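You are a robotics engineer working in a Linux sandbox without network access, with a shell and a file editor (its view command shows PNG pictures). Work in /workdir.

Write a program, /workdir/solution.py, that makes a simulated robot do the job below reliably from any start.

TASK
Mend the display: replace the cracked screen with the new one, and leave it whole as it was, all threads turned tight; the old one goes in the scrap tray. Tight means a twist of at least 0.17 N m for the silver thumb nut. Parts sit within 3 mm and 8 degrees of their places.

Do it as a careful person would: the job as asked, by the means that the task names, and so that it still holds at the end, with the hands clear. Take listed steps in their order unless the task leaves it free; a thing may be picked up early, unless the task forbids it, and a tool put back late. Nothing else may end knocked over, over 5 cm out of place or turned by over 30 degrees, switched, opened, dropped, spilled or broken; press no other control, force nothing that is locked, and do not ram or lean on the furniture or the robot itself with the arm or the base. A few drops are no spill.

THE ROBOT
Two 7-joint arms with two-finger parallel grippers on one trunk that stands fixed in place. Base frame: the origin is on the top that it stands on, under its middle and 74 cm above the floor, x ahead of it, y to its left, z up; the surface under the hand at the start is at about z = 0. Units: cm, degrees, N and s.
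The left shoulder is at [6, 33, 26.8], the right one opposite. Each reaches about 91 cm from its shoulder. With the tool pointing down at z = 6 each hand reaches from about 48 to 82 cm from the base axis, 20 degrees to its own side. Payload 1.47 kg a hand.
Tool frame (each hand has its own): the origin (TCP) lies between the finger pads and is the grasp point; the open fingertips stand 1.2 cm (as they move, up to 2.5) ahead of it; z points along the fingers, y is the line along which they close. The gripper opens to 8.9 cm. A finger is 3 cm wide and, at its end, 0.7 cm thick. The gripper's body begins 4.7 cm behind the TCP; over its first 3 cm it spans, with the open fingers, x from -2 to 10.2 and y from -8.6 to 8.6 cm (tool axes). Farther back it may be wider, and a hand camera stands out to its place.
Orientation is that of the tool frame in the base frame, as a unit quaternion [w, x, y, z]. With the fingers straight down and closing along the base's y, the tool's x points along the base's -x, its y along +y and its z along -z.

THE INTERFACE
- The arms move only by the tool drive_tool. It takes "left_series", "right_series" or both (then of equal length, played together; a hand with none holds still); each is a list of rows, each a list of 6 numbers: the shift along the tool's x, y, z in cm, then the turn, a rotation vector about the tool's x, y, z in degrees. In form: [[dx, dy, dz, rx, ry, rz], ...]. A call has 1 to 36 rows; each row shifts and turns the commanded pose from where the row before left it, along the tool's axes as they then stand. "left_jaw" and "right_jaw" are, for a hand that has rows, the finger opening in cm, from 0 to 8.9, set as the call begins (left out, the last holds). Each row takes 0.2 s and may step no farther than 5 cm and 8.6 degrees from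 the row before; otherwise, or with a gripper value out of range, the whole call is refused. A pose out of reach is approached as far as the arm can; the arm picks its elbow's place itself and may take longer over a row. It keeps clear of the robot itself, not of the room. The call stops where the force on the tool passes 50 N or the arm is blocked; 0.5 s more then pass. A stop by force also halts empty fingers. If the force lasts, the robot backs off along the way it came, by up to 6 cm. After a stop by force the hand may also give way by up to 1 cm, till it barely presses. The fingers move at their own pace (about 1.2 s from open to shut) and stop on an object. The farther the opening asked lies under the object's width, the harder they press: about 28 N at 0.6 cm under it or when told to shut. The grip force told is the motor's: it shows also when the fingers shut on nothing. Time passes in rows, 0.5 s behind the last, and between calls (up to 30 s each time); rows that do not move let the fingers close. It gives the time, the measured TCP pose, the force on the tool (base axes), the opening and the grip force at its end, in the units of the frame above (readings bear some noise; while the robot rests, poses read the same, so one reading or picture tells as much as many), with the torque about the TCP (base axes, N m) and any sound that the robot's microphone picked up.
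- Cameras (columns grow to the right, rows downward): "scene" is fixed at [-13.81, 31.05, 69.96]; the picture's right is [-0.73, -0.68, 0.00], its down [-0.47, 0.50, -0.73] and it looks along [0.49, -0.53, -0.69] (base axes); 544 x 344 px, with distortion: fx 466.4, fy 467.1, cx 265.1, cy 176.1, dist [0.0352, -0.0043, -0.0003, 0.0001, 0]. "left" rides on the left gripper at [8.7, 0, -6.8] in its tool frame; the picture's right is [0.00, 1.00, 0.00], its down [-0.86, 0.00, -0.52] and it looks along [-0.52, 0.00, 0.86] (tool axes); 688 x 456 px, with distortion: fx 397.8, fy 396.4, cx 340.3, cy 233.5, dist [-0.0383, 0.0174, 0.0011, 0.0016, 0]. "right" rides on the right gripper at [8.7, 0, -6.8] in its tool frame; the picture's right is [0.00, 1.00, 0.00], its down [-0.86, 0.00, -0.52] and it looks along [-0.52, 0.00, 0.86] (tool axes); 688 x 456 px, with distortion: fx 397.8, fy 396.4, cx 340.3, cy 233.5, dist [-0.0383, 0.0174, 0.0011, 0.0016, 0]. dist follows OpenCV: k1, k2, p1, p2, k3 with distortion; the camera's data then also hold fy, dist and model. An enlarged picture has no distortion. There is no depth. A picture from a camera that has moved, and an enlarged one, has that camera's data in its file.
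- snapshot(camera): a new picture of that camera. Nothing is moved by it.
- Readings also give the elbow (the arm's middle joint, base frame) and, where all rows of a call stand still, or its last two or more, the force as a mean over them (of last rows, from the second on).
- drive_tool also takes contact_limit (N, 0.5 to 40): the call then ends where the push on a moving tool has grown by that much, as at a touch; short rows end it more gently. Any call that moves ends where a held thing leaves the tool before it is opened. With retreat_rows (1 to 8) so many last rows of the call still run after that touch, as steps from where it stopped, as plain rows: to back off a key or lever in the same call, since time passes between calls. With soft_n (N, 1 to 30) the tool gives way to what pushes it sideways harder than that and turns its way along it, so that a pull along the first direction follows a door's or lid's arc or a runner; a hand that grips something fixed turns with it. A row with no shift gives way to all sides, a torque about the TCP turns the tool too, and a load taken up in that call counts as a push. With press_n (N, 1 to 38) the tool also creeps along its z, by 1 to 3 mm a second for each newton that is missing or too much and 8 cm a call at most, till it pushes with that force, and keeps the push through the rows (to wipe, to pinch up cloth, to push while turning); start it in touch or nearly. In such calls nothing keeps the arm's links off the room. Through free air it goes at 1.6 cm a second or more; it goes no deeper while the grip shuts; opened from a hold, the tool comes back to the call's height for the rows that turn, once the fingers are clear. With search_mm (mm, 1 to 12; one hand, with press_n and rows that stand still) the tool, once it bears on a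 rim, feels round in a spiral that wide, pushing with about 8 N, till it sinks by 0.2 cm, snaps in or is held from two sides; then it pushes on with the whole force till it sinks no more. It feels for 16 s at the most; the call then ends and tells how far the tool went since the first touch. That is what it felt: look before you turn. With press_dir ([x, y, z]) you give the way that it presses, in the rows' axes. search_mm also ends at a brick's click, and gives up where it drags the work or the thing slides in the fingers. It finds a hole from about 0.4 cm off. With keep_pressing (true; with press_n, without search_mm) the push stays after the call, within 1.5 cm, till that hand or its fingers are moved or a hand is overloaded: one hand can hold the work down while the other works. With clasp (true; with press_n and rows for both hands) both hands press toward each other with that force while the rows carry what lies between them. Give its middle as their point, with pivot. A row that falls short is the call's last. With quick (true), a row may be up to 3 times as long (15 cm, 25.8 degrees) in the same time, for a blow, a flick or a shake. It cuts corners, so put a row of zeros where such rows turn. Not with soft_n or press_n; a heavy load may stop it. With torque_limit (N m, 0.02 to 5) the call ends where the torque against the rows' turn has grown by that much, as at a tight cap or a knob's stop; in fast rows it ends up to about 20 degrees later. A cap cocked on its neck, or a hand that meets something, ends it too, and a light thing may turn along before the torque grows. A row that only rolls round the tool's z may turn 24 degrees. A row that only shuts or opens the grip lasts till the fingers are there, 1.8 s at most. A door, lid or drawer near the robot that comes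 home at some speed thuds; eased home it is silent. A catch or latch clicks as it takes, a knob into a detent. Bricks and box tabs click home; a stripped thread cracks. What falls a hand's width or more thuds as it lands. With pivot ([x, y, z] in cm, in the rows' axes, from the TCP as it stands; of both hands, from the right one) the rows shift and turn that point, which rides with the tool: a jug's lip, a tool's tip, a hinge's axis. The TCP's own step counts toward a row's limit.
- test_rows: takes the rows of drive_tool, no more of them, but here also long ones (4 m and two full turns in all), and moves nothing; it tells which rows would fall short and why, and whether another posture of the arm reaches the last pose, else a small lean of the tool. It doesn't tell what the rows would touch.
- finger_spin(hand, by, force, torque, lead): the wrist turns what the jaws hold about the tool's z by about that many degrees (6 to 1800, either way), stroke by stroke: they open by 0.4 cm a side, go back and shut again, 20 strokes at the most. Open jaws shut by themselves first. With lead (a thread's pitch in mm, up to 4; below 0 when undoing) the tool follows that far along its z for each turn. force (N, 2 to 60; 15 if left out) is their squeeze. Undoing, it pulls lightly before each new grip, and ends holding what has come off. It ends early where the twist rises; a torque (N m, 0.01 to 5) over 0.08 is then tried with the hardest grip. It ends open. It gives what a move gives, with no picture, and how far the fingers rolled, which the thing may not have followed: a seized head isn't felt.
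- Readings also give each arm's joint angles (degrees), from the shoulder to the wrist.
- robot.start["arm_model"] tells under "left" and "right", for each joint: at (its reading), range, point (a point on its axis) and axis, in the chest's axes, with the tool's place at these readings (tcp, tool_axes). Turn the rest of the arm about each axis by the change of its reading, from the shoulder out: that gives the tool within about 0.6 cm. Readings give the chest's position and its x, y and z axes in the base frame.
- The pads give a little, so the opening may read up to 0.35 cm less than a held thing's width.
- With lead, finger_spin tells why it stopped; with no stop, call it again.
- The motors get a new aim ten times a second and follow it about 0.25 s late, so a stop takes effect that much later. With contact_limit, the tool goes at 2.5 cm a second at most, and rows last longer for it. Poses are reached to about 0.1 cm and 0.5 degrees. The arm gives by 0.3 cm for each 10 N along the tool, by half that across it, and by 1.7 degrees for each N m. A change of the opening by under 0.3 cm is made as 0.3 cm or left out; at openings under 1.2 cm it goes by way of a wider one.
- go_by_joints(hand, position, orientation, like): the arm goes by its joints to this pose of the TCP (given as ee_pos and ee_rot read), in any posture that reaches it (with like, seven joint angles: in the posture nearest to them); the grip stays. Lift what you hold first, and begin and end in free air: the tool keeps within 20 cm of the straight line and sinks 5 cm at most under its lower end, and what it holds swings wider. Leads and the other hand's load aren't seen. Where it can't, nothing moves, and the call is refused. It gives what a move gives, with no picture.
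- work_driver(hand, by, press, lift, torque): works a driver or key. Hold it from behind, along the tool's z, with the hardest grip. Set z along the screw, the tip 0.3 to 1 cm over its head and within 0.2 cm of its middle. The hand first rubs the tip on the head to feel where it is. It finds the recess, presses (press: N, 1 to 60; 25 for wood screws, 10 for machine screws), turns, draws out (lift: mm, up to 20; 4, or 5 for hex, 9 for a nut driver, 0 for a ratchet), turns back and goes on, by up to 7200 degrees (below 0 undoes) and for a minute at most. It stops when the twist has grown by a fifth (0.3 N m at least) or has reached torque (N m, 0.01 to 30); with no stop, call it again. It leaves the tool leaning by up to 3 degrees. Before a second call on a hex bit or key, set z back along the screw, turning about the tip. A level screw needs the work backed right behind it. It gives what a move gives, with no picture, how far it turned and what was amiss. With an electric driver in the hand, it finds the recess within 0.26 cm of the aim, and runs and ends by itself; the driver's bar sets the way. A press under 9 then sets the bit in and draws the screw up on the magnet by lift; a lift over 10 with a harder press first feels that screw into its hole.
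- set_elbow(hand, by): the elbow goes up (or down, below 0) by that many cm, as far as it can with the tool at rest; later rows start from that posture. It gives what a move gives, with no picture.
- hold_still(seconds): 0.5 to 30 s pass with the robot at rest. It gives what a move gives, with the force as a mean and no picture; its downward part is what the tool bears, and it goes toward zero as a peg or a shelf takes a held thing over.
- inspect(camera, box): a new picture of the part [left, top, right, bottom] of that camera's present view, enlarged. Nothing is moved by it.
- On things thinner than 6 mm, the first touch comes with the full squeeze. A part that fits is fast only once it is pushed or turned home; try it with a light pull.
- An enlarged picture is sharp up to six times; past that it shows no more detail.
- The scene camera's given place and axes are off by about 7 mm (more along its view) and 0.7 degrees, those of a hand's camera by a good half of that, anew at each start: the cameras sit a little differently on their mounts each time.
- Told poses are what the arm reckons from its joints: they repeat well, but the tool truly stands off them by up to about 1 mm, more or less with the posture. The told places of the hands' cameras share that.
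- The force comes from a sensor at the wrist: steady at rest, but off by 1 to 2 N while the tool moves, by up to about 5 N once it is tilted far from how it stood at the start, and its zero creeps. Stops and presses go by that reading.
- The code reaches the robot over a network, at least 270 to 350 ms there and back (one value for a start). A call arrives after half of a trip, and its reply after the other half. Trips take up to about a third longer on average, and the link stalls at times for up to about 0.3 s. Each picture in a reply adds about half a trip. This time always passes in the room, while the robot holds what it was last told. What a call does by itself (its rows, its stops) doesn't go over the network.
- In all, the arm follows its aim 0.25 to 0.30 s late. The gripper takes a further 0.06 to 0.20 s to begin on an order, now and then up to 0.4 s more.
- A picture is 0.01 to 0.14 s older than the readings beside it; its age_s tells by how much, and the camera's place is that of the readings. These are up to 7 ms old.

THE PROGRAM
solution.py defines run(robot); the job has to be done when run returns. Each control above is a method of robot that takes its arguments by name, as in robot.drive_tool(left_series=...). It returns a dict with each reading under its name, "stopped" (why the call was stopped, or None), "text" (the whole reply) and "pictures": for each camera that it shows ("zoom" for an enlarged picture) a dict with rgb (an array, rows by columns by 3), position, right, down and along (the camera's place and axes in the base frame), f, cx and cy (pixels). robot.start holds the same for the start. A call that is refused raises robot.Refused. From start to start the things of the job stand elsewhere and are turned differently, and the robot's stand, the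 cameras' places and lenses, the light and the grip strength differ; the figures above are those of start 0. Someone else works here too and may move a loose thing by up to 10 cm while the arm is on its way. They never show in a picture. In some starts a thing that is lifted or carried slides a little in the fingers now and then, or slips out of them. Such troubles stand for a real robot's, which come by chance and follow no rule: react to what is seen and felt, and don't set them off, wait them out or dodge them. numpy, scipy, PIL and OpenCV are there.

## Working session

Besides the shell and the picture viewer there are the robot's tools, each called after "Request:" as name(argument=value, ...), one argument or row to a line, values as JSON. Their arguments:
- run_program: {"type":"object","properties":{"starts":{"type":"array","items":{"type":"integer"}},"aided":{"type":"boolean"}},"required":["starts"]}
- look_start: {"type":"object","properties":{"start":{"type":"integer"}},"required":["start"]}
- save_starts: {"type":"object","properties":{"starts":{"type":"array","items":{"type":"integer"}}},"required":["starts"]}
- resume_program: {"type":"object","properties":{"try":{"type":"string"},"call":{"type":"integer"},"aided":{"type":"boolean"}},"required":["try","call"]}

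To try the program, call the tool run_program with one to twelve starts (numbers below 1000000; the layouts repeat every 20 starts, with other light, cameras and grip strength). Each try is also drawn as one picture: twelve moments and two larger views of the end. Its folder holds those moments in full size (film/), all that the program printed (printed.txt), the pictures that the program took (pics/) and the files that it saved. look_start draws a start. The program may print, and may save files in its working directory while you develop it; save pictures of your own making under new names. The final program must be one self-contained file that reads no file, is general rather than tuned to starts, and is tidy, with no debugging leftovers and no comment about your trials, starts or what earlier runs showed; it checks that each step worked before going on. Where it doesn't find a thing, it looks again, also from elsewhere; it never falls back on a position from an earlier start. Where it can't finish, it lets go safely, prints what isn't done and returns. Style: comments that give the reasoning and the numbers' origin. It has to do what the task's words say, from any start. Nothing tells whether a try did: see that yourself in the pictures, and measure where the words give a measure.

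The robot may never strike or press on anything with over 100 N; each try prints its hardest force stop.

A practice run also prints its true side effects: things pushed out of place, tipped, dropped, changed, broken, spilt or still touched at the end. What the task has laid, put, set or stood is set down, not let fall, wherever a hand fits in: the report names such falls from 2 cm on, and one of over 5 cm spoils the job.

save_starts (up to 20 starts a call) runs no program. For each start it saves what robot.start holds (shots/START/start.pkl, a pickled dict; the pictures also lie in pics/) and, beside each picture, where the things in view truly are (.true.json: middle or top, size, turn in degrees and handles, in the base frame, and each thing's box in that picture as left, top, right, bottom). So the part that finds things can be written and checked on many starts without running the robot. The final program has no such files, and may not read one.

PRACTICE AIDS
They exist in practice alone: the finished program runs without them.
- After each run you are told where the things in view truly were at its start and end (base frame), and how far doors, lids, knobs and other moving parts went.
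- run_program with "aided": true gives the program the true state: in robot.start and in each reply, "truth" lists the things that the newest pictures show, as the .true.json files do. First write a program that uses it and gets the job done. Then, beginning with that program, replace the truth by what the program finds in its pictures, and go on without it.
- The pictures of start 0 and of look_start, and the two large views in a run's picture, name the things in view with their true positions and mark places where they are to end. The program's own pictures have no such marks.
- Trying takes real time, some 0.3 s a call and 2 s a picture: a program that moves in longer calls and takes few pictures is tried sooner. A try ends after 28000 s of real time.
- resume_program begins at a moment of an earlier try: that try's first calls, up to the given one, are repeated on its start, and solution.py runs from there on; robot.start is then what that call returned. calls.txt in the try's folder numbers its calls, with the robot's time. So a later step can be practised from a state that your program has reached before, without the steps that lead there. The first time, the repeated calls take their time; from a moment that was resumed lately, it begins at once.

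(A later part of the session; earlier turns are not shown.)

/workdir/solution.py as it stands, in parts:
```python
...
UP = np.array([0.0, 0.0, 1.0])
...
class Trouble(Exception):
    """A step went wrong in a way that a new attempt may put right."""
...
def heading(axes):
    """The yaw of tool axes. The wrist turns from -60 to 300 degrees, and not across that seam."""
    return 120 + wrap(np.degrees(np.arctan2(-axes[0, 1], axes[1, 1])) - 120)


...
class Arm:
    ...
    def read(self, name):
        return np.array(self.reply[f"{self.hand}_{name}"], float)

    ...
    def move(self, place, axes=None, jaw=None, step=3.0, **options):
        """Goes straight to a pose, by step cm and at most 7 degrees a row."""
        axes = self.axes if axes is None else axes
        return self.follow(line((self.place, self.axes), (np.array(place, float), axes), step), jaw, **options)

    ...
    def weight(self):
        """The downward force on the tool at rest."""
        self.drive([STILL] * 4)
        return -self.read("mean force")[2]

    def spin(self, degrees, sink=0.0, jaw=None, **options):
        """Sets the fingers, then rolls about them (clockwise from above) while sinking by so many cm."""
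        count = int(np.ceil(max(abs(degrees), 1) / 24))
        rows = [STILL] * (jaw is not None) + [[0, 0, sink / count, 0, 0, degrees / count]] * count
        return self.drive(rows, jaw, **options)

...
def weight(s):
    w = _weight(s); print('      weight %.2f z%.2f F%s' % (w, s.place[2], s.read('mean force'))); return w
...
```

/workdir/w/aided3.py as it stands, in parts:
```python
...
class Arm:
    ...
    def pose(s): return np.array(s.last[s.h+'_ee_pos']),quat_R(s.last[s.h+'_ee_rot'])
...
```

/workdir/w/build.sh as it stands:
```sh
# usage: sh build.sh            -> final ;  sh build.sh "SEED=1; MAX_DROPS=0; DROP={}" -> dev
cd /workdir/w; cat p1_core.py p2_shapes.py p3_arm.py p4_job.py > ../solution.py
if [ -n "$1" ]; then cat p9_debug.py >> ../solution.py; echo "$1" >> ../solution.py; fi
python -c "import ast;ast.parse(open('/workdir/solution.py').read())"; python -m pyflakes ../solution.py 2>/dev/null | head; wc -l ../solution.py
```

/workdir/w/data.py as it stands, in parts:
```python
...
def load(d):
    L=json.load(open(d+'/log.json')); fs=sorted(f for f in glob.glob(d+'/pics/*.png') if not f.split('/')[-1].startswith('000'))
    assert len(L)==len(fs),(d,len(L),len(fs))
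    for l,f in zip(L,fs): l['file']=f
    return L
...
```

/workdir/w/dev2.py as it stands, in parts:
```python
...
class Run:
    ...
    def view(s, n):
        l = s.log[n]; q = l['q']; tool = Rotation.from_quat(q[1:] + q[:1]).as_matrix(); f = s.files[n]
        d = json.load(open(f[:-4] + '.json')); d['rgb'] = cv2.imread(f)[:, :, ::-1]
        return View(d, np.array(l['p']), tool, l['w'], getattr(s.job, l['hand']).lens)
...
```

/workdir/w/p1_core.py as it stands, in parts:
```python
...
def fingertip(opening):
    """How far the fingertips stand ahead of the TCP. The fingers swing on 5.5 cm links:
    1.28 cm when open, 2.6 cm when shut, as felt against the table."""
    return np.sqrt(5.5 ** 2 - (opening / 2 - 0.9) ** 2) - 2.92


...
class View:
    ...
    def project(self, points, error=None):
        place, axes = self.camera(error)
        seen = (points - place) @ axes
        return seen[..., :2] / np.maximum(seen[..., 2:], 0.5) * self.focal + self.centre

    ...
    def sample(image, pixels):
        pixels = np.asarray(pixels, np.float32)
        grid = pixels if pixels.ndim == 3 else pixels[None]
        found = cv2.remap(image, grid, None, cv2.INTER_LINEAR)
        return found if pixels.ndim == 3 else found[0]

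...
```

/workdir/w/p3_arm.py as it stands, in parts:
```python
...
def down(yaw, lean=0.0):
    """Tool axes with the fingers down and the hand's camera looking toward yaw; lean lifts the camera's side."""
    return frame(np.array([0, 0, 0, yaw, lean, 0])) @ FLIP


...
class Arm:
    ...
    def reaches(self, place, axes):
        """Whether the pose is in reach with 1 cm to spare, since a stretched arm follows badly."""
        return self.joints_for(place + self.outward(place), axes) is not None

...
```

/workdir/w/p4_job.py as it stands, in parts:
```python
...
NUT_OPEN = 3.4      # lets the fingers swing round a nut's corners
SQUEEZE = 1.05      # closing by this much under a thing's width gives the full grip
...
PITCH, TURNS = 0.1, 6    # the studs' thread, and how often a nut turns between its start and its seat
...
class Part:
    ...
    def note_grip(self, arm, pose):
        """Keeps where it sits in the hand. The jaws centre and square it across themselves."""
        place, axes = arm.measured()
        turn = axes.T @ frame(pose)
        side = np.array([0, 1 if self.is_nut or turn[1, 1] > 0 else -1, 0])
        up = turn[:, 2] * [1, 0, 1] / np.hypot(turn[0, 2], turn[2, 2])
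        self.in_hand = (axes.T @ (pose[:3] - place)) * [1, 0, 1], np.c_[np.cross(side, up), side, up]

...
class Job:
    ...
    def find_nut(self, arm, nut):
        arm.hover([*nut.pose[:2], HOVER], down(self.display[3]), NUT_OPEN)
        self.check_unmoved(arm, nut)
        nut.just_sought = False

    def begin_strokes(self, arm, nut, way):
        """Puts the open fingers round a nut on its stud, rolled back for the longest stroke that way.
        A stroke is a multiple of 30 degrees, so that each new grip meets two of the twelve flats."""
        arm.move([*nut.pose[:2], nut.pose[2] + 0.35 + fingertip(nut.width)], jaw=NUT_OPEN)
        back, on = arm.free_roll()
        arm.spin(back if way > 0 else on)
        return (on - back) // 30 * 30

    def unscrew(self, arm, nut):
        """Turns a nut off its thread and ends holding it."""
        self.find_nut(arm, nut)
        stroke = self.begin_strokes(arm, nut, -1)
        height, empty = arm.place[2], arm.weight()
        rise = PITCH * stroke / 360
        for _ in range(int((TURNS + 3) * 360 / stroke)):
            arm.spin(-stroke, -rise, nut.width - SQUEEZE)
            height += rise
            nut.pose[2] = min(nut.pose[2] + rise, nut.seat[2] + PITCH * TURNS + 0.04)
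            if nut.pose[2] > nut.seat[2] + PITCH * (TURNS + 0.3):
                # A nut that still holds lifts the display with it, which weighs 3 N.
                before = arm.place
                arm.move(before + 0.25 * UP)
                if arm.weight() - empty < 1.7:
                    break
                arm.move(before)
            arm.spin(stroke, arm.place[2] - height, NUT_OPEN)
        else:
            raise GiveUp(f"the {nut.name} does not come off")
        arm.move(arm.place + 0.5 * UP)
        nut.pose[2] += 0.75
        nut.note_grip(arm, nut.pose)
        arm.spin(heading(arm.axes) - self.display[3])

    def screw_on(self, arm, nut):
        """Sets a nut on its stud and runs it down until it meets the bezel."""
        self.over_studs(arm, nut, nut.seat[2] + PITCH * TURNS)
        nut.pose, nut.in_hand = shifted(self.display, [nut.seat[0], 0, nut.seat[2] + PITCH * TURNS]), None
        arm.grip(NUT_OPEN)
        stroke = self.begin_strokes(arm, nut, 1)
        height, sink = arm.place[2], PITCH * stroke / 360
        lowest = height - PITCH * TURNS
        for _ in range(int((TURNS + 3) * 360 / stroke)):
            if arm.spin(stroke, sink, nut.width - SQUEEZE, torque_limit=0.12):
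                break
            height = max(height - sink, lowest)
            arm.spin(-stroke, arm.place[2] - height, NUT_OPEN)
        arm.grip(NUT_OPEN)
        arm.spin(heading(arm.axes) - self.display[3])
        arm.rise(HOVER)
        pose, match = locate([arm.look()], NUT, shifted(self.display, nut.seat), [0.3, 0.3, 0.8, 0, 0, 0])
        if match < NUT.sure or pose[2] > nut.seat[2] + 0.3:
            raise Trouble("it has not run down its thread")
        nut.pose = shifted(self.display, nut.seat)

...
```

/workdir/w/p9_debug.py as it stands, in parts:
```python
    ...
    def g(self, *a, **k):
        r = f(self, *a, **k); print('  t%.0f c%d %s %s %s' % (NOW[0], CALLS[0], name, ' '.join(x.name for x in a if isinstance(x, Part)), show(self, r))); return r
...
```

```bash
cd /workdir/runs; cut -c1-220 031_start12/printed.txt | head -50
```

```text
    #0 recognise NUT [23.1  -8.38  4.82 89.8   0.    0.  ] q1.00
hover z12.00 [-0.7 -0.1 -0.3] [ 0.02 -0.09  0.01] w3.35 [([23.0, -8.3, 5.5], 20.0, 0), ([23.0, -13.9, 2.9], -90.0, 0)]
open z7.74 [-0.5 -0.5 -0.4] [ 0.08 -0.06  0.01] w3.35 [([23.0, -8.3, 5.5], 20.0, 0), ([23.0, -13.9, 2.9], -90.0, 0)]
grip z7.74 [-0.5  0.1 -0.4] [ 0.05 -0.07  0.  ] w2.40 [([23.0, -8.4, 5.5], 20.0, 0), ([23.0, -14.0, 2.9], -90.0, 0)]
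turn 0 z7.74 [-1.   2.7  0.5] [ 0.04 -0.06 -0.23] w2.36 [([23.0, -8.4, 5.5], 23.0, 0), ([23.0, -14.0, 2.9], -89.0, 0)]
      weight 0.66 z8.04 F[-0.5  -0.21 -0.66]
  lifted z8.04 [-0.3 -0.4 -0.6] [ 0.07 -0.04  0.  ] w2.36 [([23.0, -8.5, 5.9], 23.0, 0), ([23.0, -14.0, 2.9], -90.0, 0)]
turn 1 z7.76 [-0.4  0.5 -0.2] [ 0.01 -0.06  0.  ] w2.36 [([23.0, -8.5, 5.5], 68.0, 0), ([23.0, -14.0, 2.9], -90.0, 0)]
      weight 0.65 z8.06 F[-0.53 -0.17 -0.65]
  lifted z8.06 [-0.7 -0.3 -0.6] [ 0.05 -0.09  0.  ] w2.36 [([23.0, -8.5, 5.8], 67.0, 0), ([23.0, -14.0, 2.9], -90.0, 0)]
turn 2 z7.74 [-1.3  0.3  0.2] [ 0.04 -0.09  0.  ] w2.36 [([23.1, -8.5, 5.5], 113.0, 1), ([23.1, -14.0, 2.9], -90.0, 0)]
      weight 0.50 z8.04 F[-0.55 -0.2  -0.5 ]
  lifted z8.04 [-0.6  0.1 -0.5] [-0.01 -0.08  0.  ] w2.36 [([23.1, -8.5, 5.9], 113.0, 1), ([23.1, -14.0, 2.9], -90.0, 0)]
turn 3 z7.77 [-2.3  1.2  0.5] [ 0.07 -0.03  0.  ] w2.36 [([23.1, -8.5, 5.6], 159.0, 1), ([23.1, -14.0, 2.9], -90.0, 0)]
      weight 0.56 z8.07 F[-0.63 -0.08 -0.56]
  lifted z8.07 [-0.6 -0.1 -0.5] [ 0.01 -0.08  0.  ] w2.36 [([23.1, -8.5, 5.8], 159.0, 1), ([23.1, -14.0, 2.9], -90.0, 0)]
turn 4 z7.74 [-2.4 -1.5 -0.3] [-0.03 -0.04  0.01] w2.36 [([23.1, -8.4, 5.6], -154.0, 0), ([23.1, -14.0, 2.9], -90.0, 0)]
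      weight 0.59 z8.04 F[-0.69  0.09 -0.59]
  lifted z8.04 [-0.5 -0.1 -0.6] [ 0.03 -0.06  0.  ] w2.36 [([23.1, -8.4, 5.8], -154.0, 0), ([23.0, -14.0, 2.9], -90.0, 0)]
turn 5 z7.74 [-0.9 -0.5  0. ] [-0.02 -0.07  0.  ] w2.36 [([23.1, -8.4, 5.5], -109.0, 0), ([23.1, -14.0, 2.9], -90.0, 0)]
      weight 0.59 z8.04 F[-0.73  0.01 -0.59]
  lifted z8.04 [-0.7 -0.3 -0.7] [ 0.05 -0.1   0.  ] w2.36 [([23.1, -8.4, 5.8], -109.0, 0), ([23.1, -14.0, 2.9], -90.0, 0)]
                                                                                                                                                                                                                            
```

```bash
cd /workdir/w; python - <<'E'
s=open('p4_job.py').read()
a=s.index('    def unscrew(self'); b=s.index('    def screw_on(self')
s=s[:a]+'''    def unscrew(self, arm, nut):
        """Turns a nut off its thread and ends holding it."""
        self.find_nut(arm, nut)
        stroke = self.begin_strokes(arm, nut, -1)
        empty, above = arm.weight(), arm.place[2] - nut.pose[2]
        top = nut.seat[2] + PITCH * TURNS
        for _ in range(int((TURNS + 3) * 360 / stroke)):
            start, height = nut.pose[2], nut.pose[2] + PITCH * stroke / 360
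            nut.pose[2] = min(height, top)
            if height < top + 0.02:
                arm.spin(-stroke, start - height, nut.width - SQUEEZE)
            else:
                # The thread lets go when the nut is pulled as it turns. One that still holds lifts
                # an end of the display, which adds 1.6 N or more to the nut's own 0.3 N.
                arm.spin(30 - stroke, start - height, nut.width - SQUEEZE)
                arm.move(arm.place + 0.25 * UP)
                arm.spin(-30)
                if arm.weight() - empty < 1.0:
                    arm.move(arm.place + 0.5 * UP)
                    if arm.weight() - empty < 1.0:
                        break
                arm.move([*arm.place[:2], top + above])
            arm.spin(stroke, arm.place[2] - nut.pose[2] - above, NUT_OPEN)
        else:
            raise Trouble("it does not come off")
        nut.pose[2] = height + 0.75
        nut.note_grip(arm, nut.pose)
        arm.spin(heading(arm.axes) - self.display[3])

'''+s[b:]
open('p4_job.py','w').write(s)
E
python resume.py 028_start12 0 "
job.seek(arm, part)
job.lay(arm, part, job.parking[part])"; cp ../solution.py s1.py; python - <<'E'
import json
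for r in ('028_start16','028_start6'):
    print([(i,s['call'],s['part']) for i,s in enumerate(json.load(open(f'/workdir/runs/{r}/log2.json'))['states'])])
E
```

```text
1509 ../solution.py
resume 028_start12 90 second nut
[(0, 57, 'first nut'), (1, 127, 'second nut'), (2, 153, 'second nut'), (3, 188, 'second nut'), (4, 223, 'second nut'), (5, 251, 'second nut'), (6, 286, 'second nut'), (7, 323, 'second nut'), (8, 357, 'second nut'), (9, 392, 'second nut'), (10, 426, 'second nut'), (11, 461, 'second nut')]
[(0, 204, 'first nut'), (1, 237, 'first nut'), (2, 271, 'first nut'), (3, 311, 'first nut'), (4, 341, 'first nut'), (5, 381, 'first nut'), (6, 420, 'first nut'), (7, 459, 'first nut'), (8, 499, 'first nut'), (9, 539, 'first nut'), (10, 578, 'first nut')]
```

Request:
resume_program(
  try="028_start12",
  call=90,
  aided=true,
)

```text
start 12: the program ran to its end; ended at 310 s after 35 calls; force stops 0; side effects: none; picture: runs/032_start12/film.png
truly, at the start (base frame, cm): clear cover window middle [23.0, -14.0, 3.2], turned -90.0 degrees; black front bezel middle [23.0, -14.0, 3.8], turned -90.0 degrees; silver thumb nut middle [23.0, -8.4, 4.9], turned -90.0 degrees; silver thumb nut middle [23.0, -19.6, 4.9], turned -90.0 degrees; cracked screen middle [23.0, -14.0, 2.6], turned -90.0 degrees; scrap tray top [26.5, -34.0, 0.4], turned -90.0 degrees; display leaflet middle [55.0, -20.7, 13.3], turned -90.0 degrees; scrap tray middle [26.5, -34.0, 1.1], turned -90.0 degrees; panel back case middle [23.0, -14.0, 2.9], turned -90.0 degrees; black stop cap middle [36.5, 22.5, 0.9], turned -90.0 degrees
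truly, at the end (base frame, cm): new screen middle [20.5, 5.5, 1.6], turned -87.0 degrees; clear cover window middle [23.0, -14.0, 3.2], turned -90.0 degrees; black front bezel middle [22.9, -14.0, 3.8], turned -90.0 degrees; silver thumb nut middle [31.1, -8.3, 0.8], turned -98.0 degrees; silver thumb nut middle [31.0, -19.7, 0.8], turned 23.0 degrees; cracked screen middle [22.9, -14.0, 2.6], turned -90.0 degrees; scrap tray top [26.5, -34.0, 0.4], turned -90.0 degrees; panel back case middle [23.0, -14.0, 2.9], turned -90.0 degrees; display leaflet middle [55.0, -20.7, 13.3], turned -90.0 degrees; scrap tray middle [26.5, -34.0, 1.1], turned -90.0 degrees; black stop cap middle [36.5, 22.5, 0.9], turned -90.0 degrees
                                                                                                                                                                                                                                                                                                                                                                                                                                                                                                                                                                                                                                                                                                                                                                                                                                                                                                                                                                                                                                                                                                                                                                                                                                                                                                                                                                                                                                                                                                                                                                                                                                                                                                                                   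                                                                                                                                                                                                                                                                                                                                                                                                                                                                                                                                                                                                                                                                                                                                                                                                                                                               .
```

```bash
cd /workdir/runs; cut -c1-220 032_start12/printed.txt | head -50
```

```text
    #2 seek TUMBLED_NUT [24.82  2.22  1.2  90.    0.    0.  ] q0.65 LOW
    #2 seek TUMBLED_NUT [23.12 -8.38  4.85 89.82  0.    0.  ] q0.98
    #2 seek TUMBLED_NUT [22.29 -7.85  4.62 61.01  0.   35.26] q0.74 9s
    #5 seek TUMBLED_NUT [23.1  -8.39  4.83 96.79 -0.31  0.45] q0.97 2s
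  t267 c103 SOUGHT second nut EST [23.1  -8.39  5.58] yaw 90 tilt 0 TRUE [23.0, -8.3, 5.5] yaw 20.0 tilt 0
    #6 recognise NUT [23.11 -8.38  4.83 89.82  0.    0.  ] q1.00
      weight 0.40 z7.75 F[-0.78  0.05 -0.4 ]
      weight 0.55 z8.11 F[-0.81 -0.03 -0.55]
      weight 0.60 z8.61 F[-0.73 -0.12 -0.6 ]
  t292 c117 grip second nut [-0.   0.   2.9] h240 l0 F[-0.7 -0.2 -0.7] w2.36
  t294 c118 unscrew second nut 
  t306 c122 lower second nut 0.12
    #7 recognise NUT [31.17 -8.3   0.   90.    0.    0.  ] q1.00
  t309 c125 lay second nut 
                                                                                                                                                                                                                            
```

```bash
cd /workdir/w; python resume.py 028_start16 3 "
job.seek(arm, part)
old = Job.release
def rel(s, arm, part):
    arm.look(); print([t for t in TRUTH[0] if 'nut' in t['name']]); old(s, arm, part); arm.look(); print([t for t in TRUTH[0] if 'nut' in t['name']])
Job.release = rel
oc = Job.carry
def car(s, arm, part, goal):
    arm.look(); print([t for t in TRUTH[0] if 'nut' in t['name']]); oc(s, arm, part, goal); arm.look(); print([t for t in TRUTH[0] if 'nut' in t['name']])
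Job.carry = car
job.lay(arm, part, job.parking[part])"
```

```text
1509 ../solution.py
resume 028_start16 188 second nut
```

Request:
resume_program(
  try="028_start16",
  call=188,
  aided=true,
)

```text
start 16: the program ran to its end; ended at 515 s after 39 calls; force stops 0; side effects: none; picture: runs/033_start16/film.png
truly, at the start (base frame, cm): new screen middle [20.5, 5.5, 1.6], turned -87.0 degrees; clear cover window middle [23.0, -14.0, 3.2], turned -90.0 degrees; black front bezel middle [23.0, -14.0, 3.8], turned -90.0 degrees; silver thumb nut middle [23.0, -8.4, 4.9], turned -90.0 degrees; silver thumb nut middle [23.0, -19.6, 4.9], turned -90.0 degrees; cracked screen middle [23.0, -14.0, 2.6], turned -90.0 degrees; scrap tray top [26.5, -34.0, 0.4], turned -90.0 degrees; display leaflet middle [52.3, -17.4, 13.3], turned -82.0 degrees; scrap tray middle [26.5, -34.0, 1.1], turned -90.0 degrees; panel back case middle [23.0, -14.0, 2.9], turned -90.0 degrees; black stop cap middle [36.5, 22.5, 0.9], turned -90.0 degrees; yellow die spring middle [30.5, 22.5, 1.9], turned -90.0 degrees
truly, at the end (base frame, cm): new screen middle [20.5, 5.5, 1.6], turned -87.0 degrees; clear cover window middle [23.0, -14.0, 3.2], turned -90.0 degrees; black front bezel middle [23.0, -14.0, 3.8], turned -90.0 degrees; silver thumb nut middle [31.2, -9.4, 0.8], turned -58.0 degrees; silver thumb nut middle [31.0, -19.9, 0.8], turned -125.0 degrees; cracked screen middle [23.0, -14.0, 2.6], turned -90.0 degrees; scrap tray top [26.5, -34.0, 0.4], turned -90.0 degrees; panel back case middle [23.0, -14.0, 2.9], turned -90.0 degrees; display leaflet middle [52.3, -17.4, 13.3], turned -82.0 degrees; yellow die spring middle [30.5, 22.5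, 1.9], turned -90.0 degrees; black stop cap middle [36.5, 22.5, 0.9], turned -90.0 degrees; scrap tray middle [26.5, -34.0, 1.1], turned -90.0 degrees
                                                                                                                                                                                                                                                                                                                                                                                                                                                                                                                                                                                                                                                                                                                                                                                                                                                                                                                                                                                                                                                                                                                                                                                                                                                                                                                                                                                                                                                                                                                                                                                                                                                                                                                                                                                                                                                                                                                                                                                                                                                                                                                                                                                                                                                                                                                                        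                                                                                                                                                                                                                                                          .
```

```bash
cd /workdir/runs; cut -c1-420 033_start16/printed.txt | head -18; ls 033_start16/pics/*.png | tail -5
```

```text
    #2 seek TUMBLED_NUT [30.63 -8.54  0.    0.12  0.    0.  ] q0.83
    #2 seek TUMBLED_NUT [23.32 -8.66  5.08 89.96  0.    0.  ] q0.21 LOW
    #2 seek TUMBLED_NUT [ 30.61  -8.55   1.53 121.24   0.   178.31] q0.94 11s
    #5 seek TUMBLED_NUT [ 30.61  -8.54   1.5  173.74   0.63 179.51] q0.94 3s
  t480 c206 SOUGHT second nut EST [30.62 -8.53  0.75] yaw 174 tilt 179 TRUE [30.6, -8.5, 0.8] yaw 159.0 tilt 180
  t492 c212 grip second nut [0.67 0.   1.36] h-30 l-15 F[-0.3 -0.5  0.3] w2.38
[{'name': 'silver thumb nut', 'centre': [30.5, -8.6, 0.8], 'size': [2.4, 2.4, 1.5], 'yaw': 159.0, 'tilt': 179, 'foot_top_z': [0.0, 1.5]}, {'name': 'silver thumb nut', 'centre': [31.0, -19.9, 0.8], 'size': [2.4, 2.4, 1.5], 'yaw': -125.0, 'tilt': 0, 'foot_top_z': [0.0, 1.5]}]
[{'name': 'silver thumb nut', 'centre': [31.0, -8.4, 2.9], 'size': [2.4, 2.4, 1.5], 'yaw': -81.0, 'tilt': 165, 'foot_top_z': [1.8, 4.0]}, {'name': 'silver thumb nut', 'centre': [31.0, -19.9, 0.8], 'size': [2.4, 2.4, 1.5], 'yaw': -125.0, 'tilt': 0, 'foot_top_z': [0.0, 1.5]}]
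[{'name': 'silver thumb nut', 'centre': [31.0, -8.2, 2.0], 'size': [2.4, 2.4, 1.5], 'yaw': -41.0, 'tilt': 120, 'foot_top_z': [0.3, 3.8]}, {'name': 'silver thumb nut', 'centre': [31.0, -19.9, 0.8], 'size': [2.4, 2.4, 1.5], 'yaw': -125.0, 'tilt': 0, 'foot_top_z': [0.0, 1.5]}]
      release at [30.63 -6.19  2.84] h100 l45 stopped in row 4 (left hand): the force on the tool changed by as much as was asked; the commanded pose now lies on the row's line, as far along as the tool got [-0.2 -0.7 -0.1]
[{'name': 'silver thumb nut', 'centre': [31.2, -9.4, 0.8], 'size': [2.4, 2.4, 1.5], 'yaw': -58.0, 'tilt': 180, 'foot_top_z': [0.0, 1.5]}, {'name': 'silver thumb nut', 'centre': [31.0, -19.9, 0.8], 'size': [2.4, 2.4, 1.5], 'yaw': -125.0, 'tilt': 0, 'foot_top_z': [0.0, 1.5]}]
  t514 c227 stand_up second nut 
Traceback (most recent call last):
  File "solution.py", line 1527, in run
    try: exec(CODE, dict(globals(), job=job, arm=arm, part=part, robot=robot))
         ~~~~^^^^^^^^^^^^^^^^^^^^^^^^^^^^^^^^^^^^^^^^^^^^^^^^^^^^^^^^^^^^^^^^^
  File "<string>", line 11, in <module>
  File "solution.py", line 1426, in g
033_start16/pics/245_left.png
033_start16/pics/252_left.png
033_start16/pics/257_left.png
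033_start16/pics/263_left.png
033_start16/pics/267_left.png
```

```bash
cd /workdir/w; cat > t12.py <<'E'
exec(open('/workdir/w/dev2.py').read())
r=Run('028_start16'); arm=r.job.left
m=arm.model
print((m['point']-m['tcp'])@m['tool_axes'].T, m['range'])
arm.reply=dict(arm.reply); arm.reply['left_joint angles']=[-20,40,0,80,0,60,-100]
for p in ((31,-8.4),(31,-19.6),(36,-8.4),(36,-19.6),(31,-29.6),(36,-29.6),(36,-18.4)):
    for lean in (60,75):
        ok=[]
        for yaw in range(-40,260,20):
            ax=down(yaw,lean); ok.append(yaw if arm.reaches(np.array([*p,1.3])-2.2*ax[:,2],ax) else None)
        print(p,lean,[o for o in ok if o is not None])
E
python t12.py; ls ../runs/033_start16/film | head -20
```

```text
[[ 32.77  38.42   6.32]
 [ 32.77  38.42   6.32]
 [ 30.98  36.5  -22.87]
 [ 27.59  32.52 -22.39]
 [  4.92   5.81 -24.68]
 [  4.92   5.81 -24.68]
 [  0.01   0.01 -14.98]] [[-175.  175.]
 [-116.  118.]
 [-175.  175.]
 [  -3.  181.]
 [-175.  175.]
 [ -95.  178.]
 [-175.  175.]]
(31, -8.4) 60 [-20, 0, 20, 40, 60, 80, 100, 140, 160, 180, 200, 220, 240]
(31, -8.4) 75 [0, 20, 40, 60, 80, 140, 160, 180, 200, 220, 240]
(31, -19.6) 60 [20, 40, 60, 80, 100, 140, 160, 180, 200, 220]
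(31, -19.6) 75 [20, 40, 60, 80, 140, 160, 180, 200]
(36, -8.4) 60 [0, 20, 40, 60, 80, 100, 140, 160, 180, 200, 220, 240]
(36, -8.4) 75 [20, 40, 60, 80, 140, 160, 180, 200, 220, 240]
(36, -19.6) 60 [20, 40, 60, 80, 100, 140, 160, 180, 200, 220]
(36, -19.6) 75 [40, 60, 80, 100, 140, 160, 180, 200]
(31, -29.6) 60 [40, 60, 80, 100, 140, 160]
(31, -29.6) 75 [40, 60, 80, 100, 140, 160]
(36, -29.6) 60 [40, 60, 80, 100, 140, 160]
(36, -29.6) 75 [40, 60, 80, 100, 140, 160]
(36, -18.4) 60 [20, 40, 60, 80, 100, 140, 160, 180, 200, 220]
(36, -18.4) 75 [40, 60, 80, 100, 140, 160, 180, 200]
00_0s.png
01_31s.png
02_58s.png
03_86s.png
04_119s.png
05_144s.png
06_192s.png
07_228s.png
08_290s.png
09_358s.png
10_421s.png
11_515s.png
```

View /workdir/runs/033_start16/film.png

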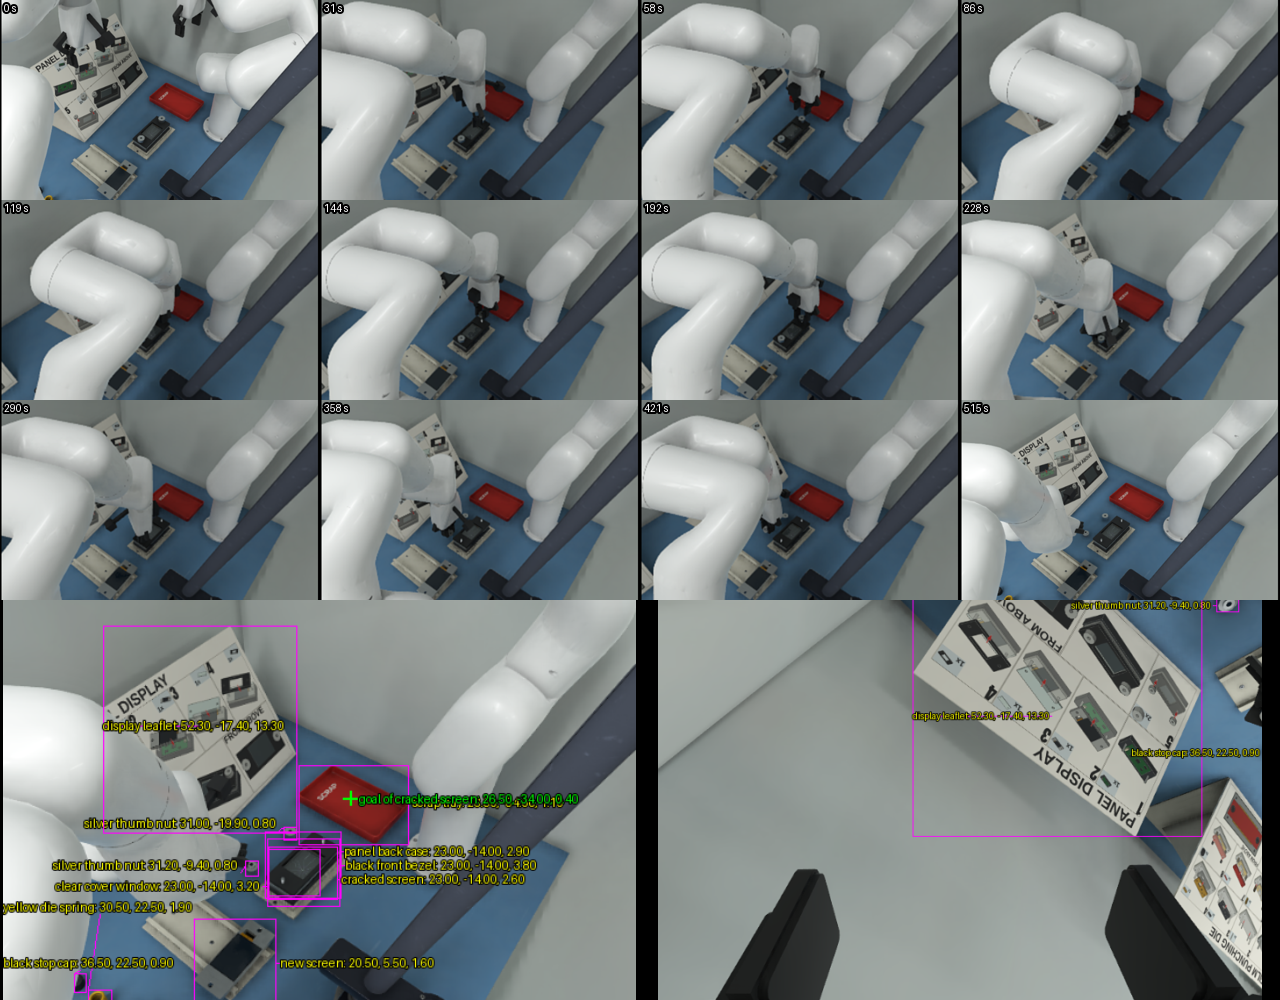

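```bash
cd /workdir/w; python - <<'E'
import json,numpy as np
from scipy.spatial.transform import Rotation
j=json.load(open('/workdir/runs/028_start8/log2.json'))
last=None
for n,l in enumerate(j['log']):
    t=[t for t in l['truth'] or [] if 'leaflet' in t['name']]
    q=l['q']; a=Rotation.from_quat(q[1:]+q[:1]).as_matrix(); h=np.degrees(np.arctan2(-a[0,1],a[1,1]))
    s=[(x['centre'],x['yaw'],x.get('tilt'),x['size']) for x in t]
    if n>32 or (s and s!=last): print(n,l['tag'],int(l['t']),np.round(l['p'],1),int(h),s if s!=last else '')
    if s: last=s
E
grep -n -B3 -A3 "stand_up" ../runs/028_start8/printed.txt | cut -c1-200
```

```text
0 survey<g 11 [ 38.  -13.9  33. ] -180 [([48.5, -12.4, 13.3], -93.0, 0, [42.0, 19.3, 26.5])]
20 recognise<confirm 348 [35.5 -4.3 12. ] 90 [([48.7, -12.4, 13.3], -94.0, 0, [42.0, 19.3, 26.5])]
33 recognise<check_unmoved 437 [ 32.4 -30.6   4.4] 89 
34 recognise<confirm 459 [ 26.7 -44.1  12. ] -179 []
35 find_studs<over_studs 470 [ 23.2 -23.8  12.1] 92 
36 recognise<check_unmoved 473 [20.4 -4.2 12. ] 93 []
37 recognise<check_unmoved 476 [20.4 -4.3  5.6] 93 
38 recognise<confirm 498 [ 23.  -23.7  12. ] 90 
39 find_studs<over_studs 500 [ 23.  -23.8  12. ] 90 
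40 recognise<check_unmoved 503 [27.8 -4.4 11.9] 89 
41 recognise<check_unmoved 506 [27.8 -4.5  4.8] 89 
42 find_studs<over_studs 528 [ 23.  -23.8  12. ] 90 
43 recognise<check_unmoved 531 [35.5 -4.4 12. ] 90 
44 recognise<check_unmoved 534 [35.4 -4.3  4.7] 90 
45 recognise<confirm 555 [ 23.  -23.7  12. ] 90 
46 find_studs<over_studs 557 [ 23.  -23.8  12. ] 90 
47 recognise<check_unmoved 560 [ 25.4 -34.9  12.1] 90 
48 recognise<check_unmoved 563 [ 25.4 -35.    4.8] 90 
49 screw_on<g 671 [ 23.1 -29.5  12. ] 90 
50 find_studs<over_studs 674 [ 23.  -23.8  12. ] 90 
51 recognise<check_unmoved 677 [ 30.8 -18.2  12. ] 90 
52 recognise<check_unmoved 679 [ 30.9 -18.2   4.7] 90 
53 look_round<look_round 697 [ 21.4 -21.2  18. ] 90 
54 look_round<look_round 701 [ 23.8 -20.   18. ] 144 
55 look_round<look_round 704 [ 24.3 -17.2  18. ] -159 
56 look_round<look_round 721 [ 23.6 -17.8  12. ] 90 
57 look_round<look_round 726 [ 23.6 -17.8  12. ] 145 
58 look_round<look_round 730 [ 23.6 -17.8  12. ] -160 
59 find_studs<over_studs 739 [ 23.  -23.8  12. ] 90 
60 look_round<look_round 777 [ 31.1 -21.8  18. ] 90 
61 look_round<look_round 782 [ 28.6 -20.5  18. ] 35 
62 look_round<look_round 786 [ 28.3 -17.8  18. ] -19 
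63 look_round<look_round 803 [ 30.8 -17.5  12. ] 90 
64 look_round<look_round 808 [ 30.7 -17.4  12. ] 35 
65 look_round<look_round 812 [ 30.8 -17.4  12. ] -20 
66 find_studs<over_studs 820 [ 22.8 -23.9  12. ] 90 
67 recognise<check_unmoved 823 [ 30.8 -17.4  12. ] 90 
68 recognise<check_unmoved 825 [ 30.8 -17.5   4.8] 90 
69 look_round<look_round 842 [ 20.5 -21.5  18. ] 90 
70 look_round<look_round 847 [ 23.  -20.2  18. ] 144 
71 look_round<look_round 851 [ 23.4 -17.5  18. ] -159 
72 look_round<look_round 871 [ 22.9 -18.3  12. ] 90 
73 look_round<look_round 875 [ 22.8 -18.2  12. ] 144 
74 look_round<look_round 879 [ 22.9 -18.2  12. ] -160 
75 find_studs<over_studs 888 [ 22.9 -23.8  12. ] 90 
76 find_studs<over_studs 888 [ 22.9 -23.8  12. ] 90 
77 recognise<check_unmoved 891 [ 22.9 -18.3  12. ] 90 
78 screw_on<g 1004 [ 22.9 -18.3  12. ] 90 
79 recognise<check_unmoved 1006 [ 23.1 -29.4  12. ] 90 
80 recognise<check_unmoved 1028 [ 23.  -18.2  12. ] 89 
81 inspect<do 1052 [ 38.1 -14.   33. ] -179 
103-  t731 c332 SOUGHT second nut EST [ 24.37 -17.94   5.28] yaw 83 tilt 91 TRUE [24.4, -18.1, 5.3] yaw 82.0 tilt 90
104-    #59 find_studs STUDS [ 22.9  -23.85   0.    90.2    0.     0.  ] q0.92
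105-  t752 c341 grip second nut [ 0.03 -0.    2.34] h173 F[-0.5  0.  -0.3] w2.20
106:  t772 c352 stand_up second nut 
107-second nut: it had fallen over; trying again
108-    #62 seek TUMBLED_NUT [ 30.77 -17.46   0.    99.99   0.     0.  ] q0.96
109-    #62 seek TUMBLED_NUT [ 23.19 -18.28   4.75  90.2    0.     0.  ] q0.20 LOW
```

```bash
cd /workdir/w; cat > t12.py <<'E'
exec(open('/workdir/w/dev2.py').read())
r=Run('027_start1'); n=22; v=r.view(n); l=r.log[n]; q=l['q']; tool=Rotation.from_quat(q[1:]+q[:1]).as_matrix(); w=l['w']; print(w)
ims=[]
for x in (-1.5,1.5):
    s=70; ys=np.arange(-0.5*s,5*s)/s; zs=np.arange(-0.5*s,7*s)/s
    Y,Z=np.meshgrid(ys,zs); g=np.stack([np.full_like(Y,x),w/2+Y,fingertip(w)-Z],-1)
    im=np.ascontiguousarray((255*(v.sample(v.rgb,v.project(np.array(l['p'])+g@tool.T))/255)**0.5)[:,:,::-1].clip(0,255).astype(np.uint8))
    for y in range(5):
        for z in range(7): cv2.drawMarker(im,(int((y+.5)*s),int((z+.5)*s)),(0,255,255),cv2.MARKER_CROSS,7,1)
    ims.append(im)
cv2.imwrite('a.png',np.hstack(ims))
E
python t12.py
```

```text
7.01
```

View /workdir/w/a.png

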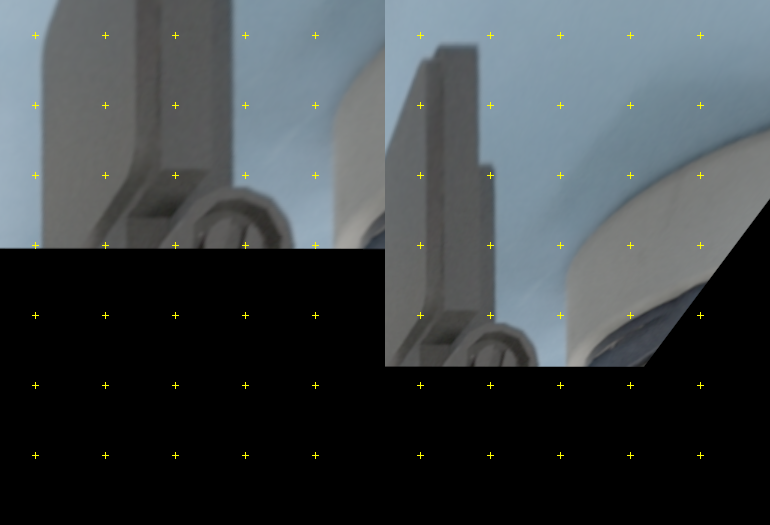

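```bash
cd /workdir/runs; grep -h -B1 "SOUGHT" 028_start*/printed.txt | grep -o "q[01]\.[0-9]*" | sort | uniq -c | tr '\n' ' '; echo; grep -h -B5 -E "t1018 c463|t731 c332|t1078 c490|t290 c108" 028_start*/printed.txt | cut -c1-130
```

```text
      1 q0.76       2 q0.81       1 q0.89       3 q0.92       7 q0.93       5 q0.94       4 q0.95       2 q0.96       4 q0.97       8 q0.98       2 q0.99 
second nut: dropped on purpose; trying again
    #59 seek TUMBLED_NUT [ 34.09 -11.21   0.    90.16   0.     0.  ] q0.63 LOW
    #59 seek TUMBLED_NUT [23.31 -8.48  4.84 90.29  0.    0.  ] q0.25 LOW
    #59 seek TUMBLED_NUT [ 28.42  -8.25   1.96 -90.3    0.    70.3 ] q0.67 LOW 11s
    #62 seek TUMBLED_NUT [ 27.85  -8.34   1.74 -99.76  15.66  57.42] q0.76 2s
  t1018 c463 SOUGHT second nut EST [27.2  -8.34  2.13] yaw -100 tilt 59 TRUE [33.8, -11.3, 1.1] yaw 176.0 tilt 90
--
second nut: the fingers did not close on it; trying again
    #66 seek TUMBLED_NUT [ 34.01 -11.     0.   -99.76   0.     0.  ] q0.62 LOW
    #66 seek TUMBLED_NUT [23.33 -8.53  4.52 90.32  0.    0.  ] q0.25 LOW
    #66 seek TUMBLED_NUT [  33.8   -12.16    1.15 -184.49    0.     90.35] q0.91 14s
    #69 seek TUMBLED_NUT [  33.84  -12.13    1.17 -184.42    4.27   90.  ] q0.89 2s
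  t1078 c490 SOUGHT second nut EST [ 33.9  -11.38   1.17] yaw -184 tilt 90 TRUE [33.8, -11.3, 1.1] yaw 176.0 tilt 90
--
second nut: dropped on purpose; trying again
    #55 seek TUMBLED_NUT [  9.6  -28.59   0.    90.16   0.     0.  ] q0.64 LOW 2s
    #55 seek TUMBLED_NUT [ 23.24 -18.23   4.17  90.12   0.     0.  ] q0.38 LOW
    #55 seek TUMBLED_NUT [ 23.64 -17.83   5.36  81.07   0.    91.07] q0.85 10s
    #58 seek TUMBLED_NUT [ 23.62 -17.85   5.3   82.59 -24.2   91.27] q0.81 2s
  t731 c332 SOUGHT second nut EST [ 24.37 -17.94   5.28] yaw 83 tilt 91 TRUE [24.4, -18.1, 5.3] yaw 82.0 tilt 90
--
second nut: dropped on purpose; trying again
    #12 seek TUMBLED_NUT [28.67 -8.21  0.1  89.68  0.    0.  ] q0.98
    #12 seek TUMBLED_NUT [23.   -8.37  5.11 89.65  0.    0.  ] q0.17 LOW
    #12 seek TUMBLED_NUT [ 28.7   -8.2    0.02 260.22   0.     0.92] q0.99 11s
    #15 seek TUMBLED_NUT [ 28.64  -8.19   0.   261.54   0.37  -0.52] q0.99 2s
  t290 c108 SOUGHT second nut EST [28.64 -8.19  0.85] yaw 90 tilt 0 TRUE [28.6, -8.3, 0.8] yaw 15.0 tilt 0
```

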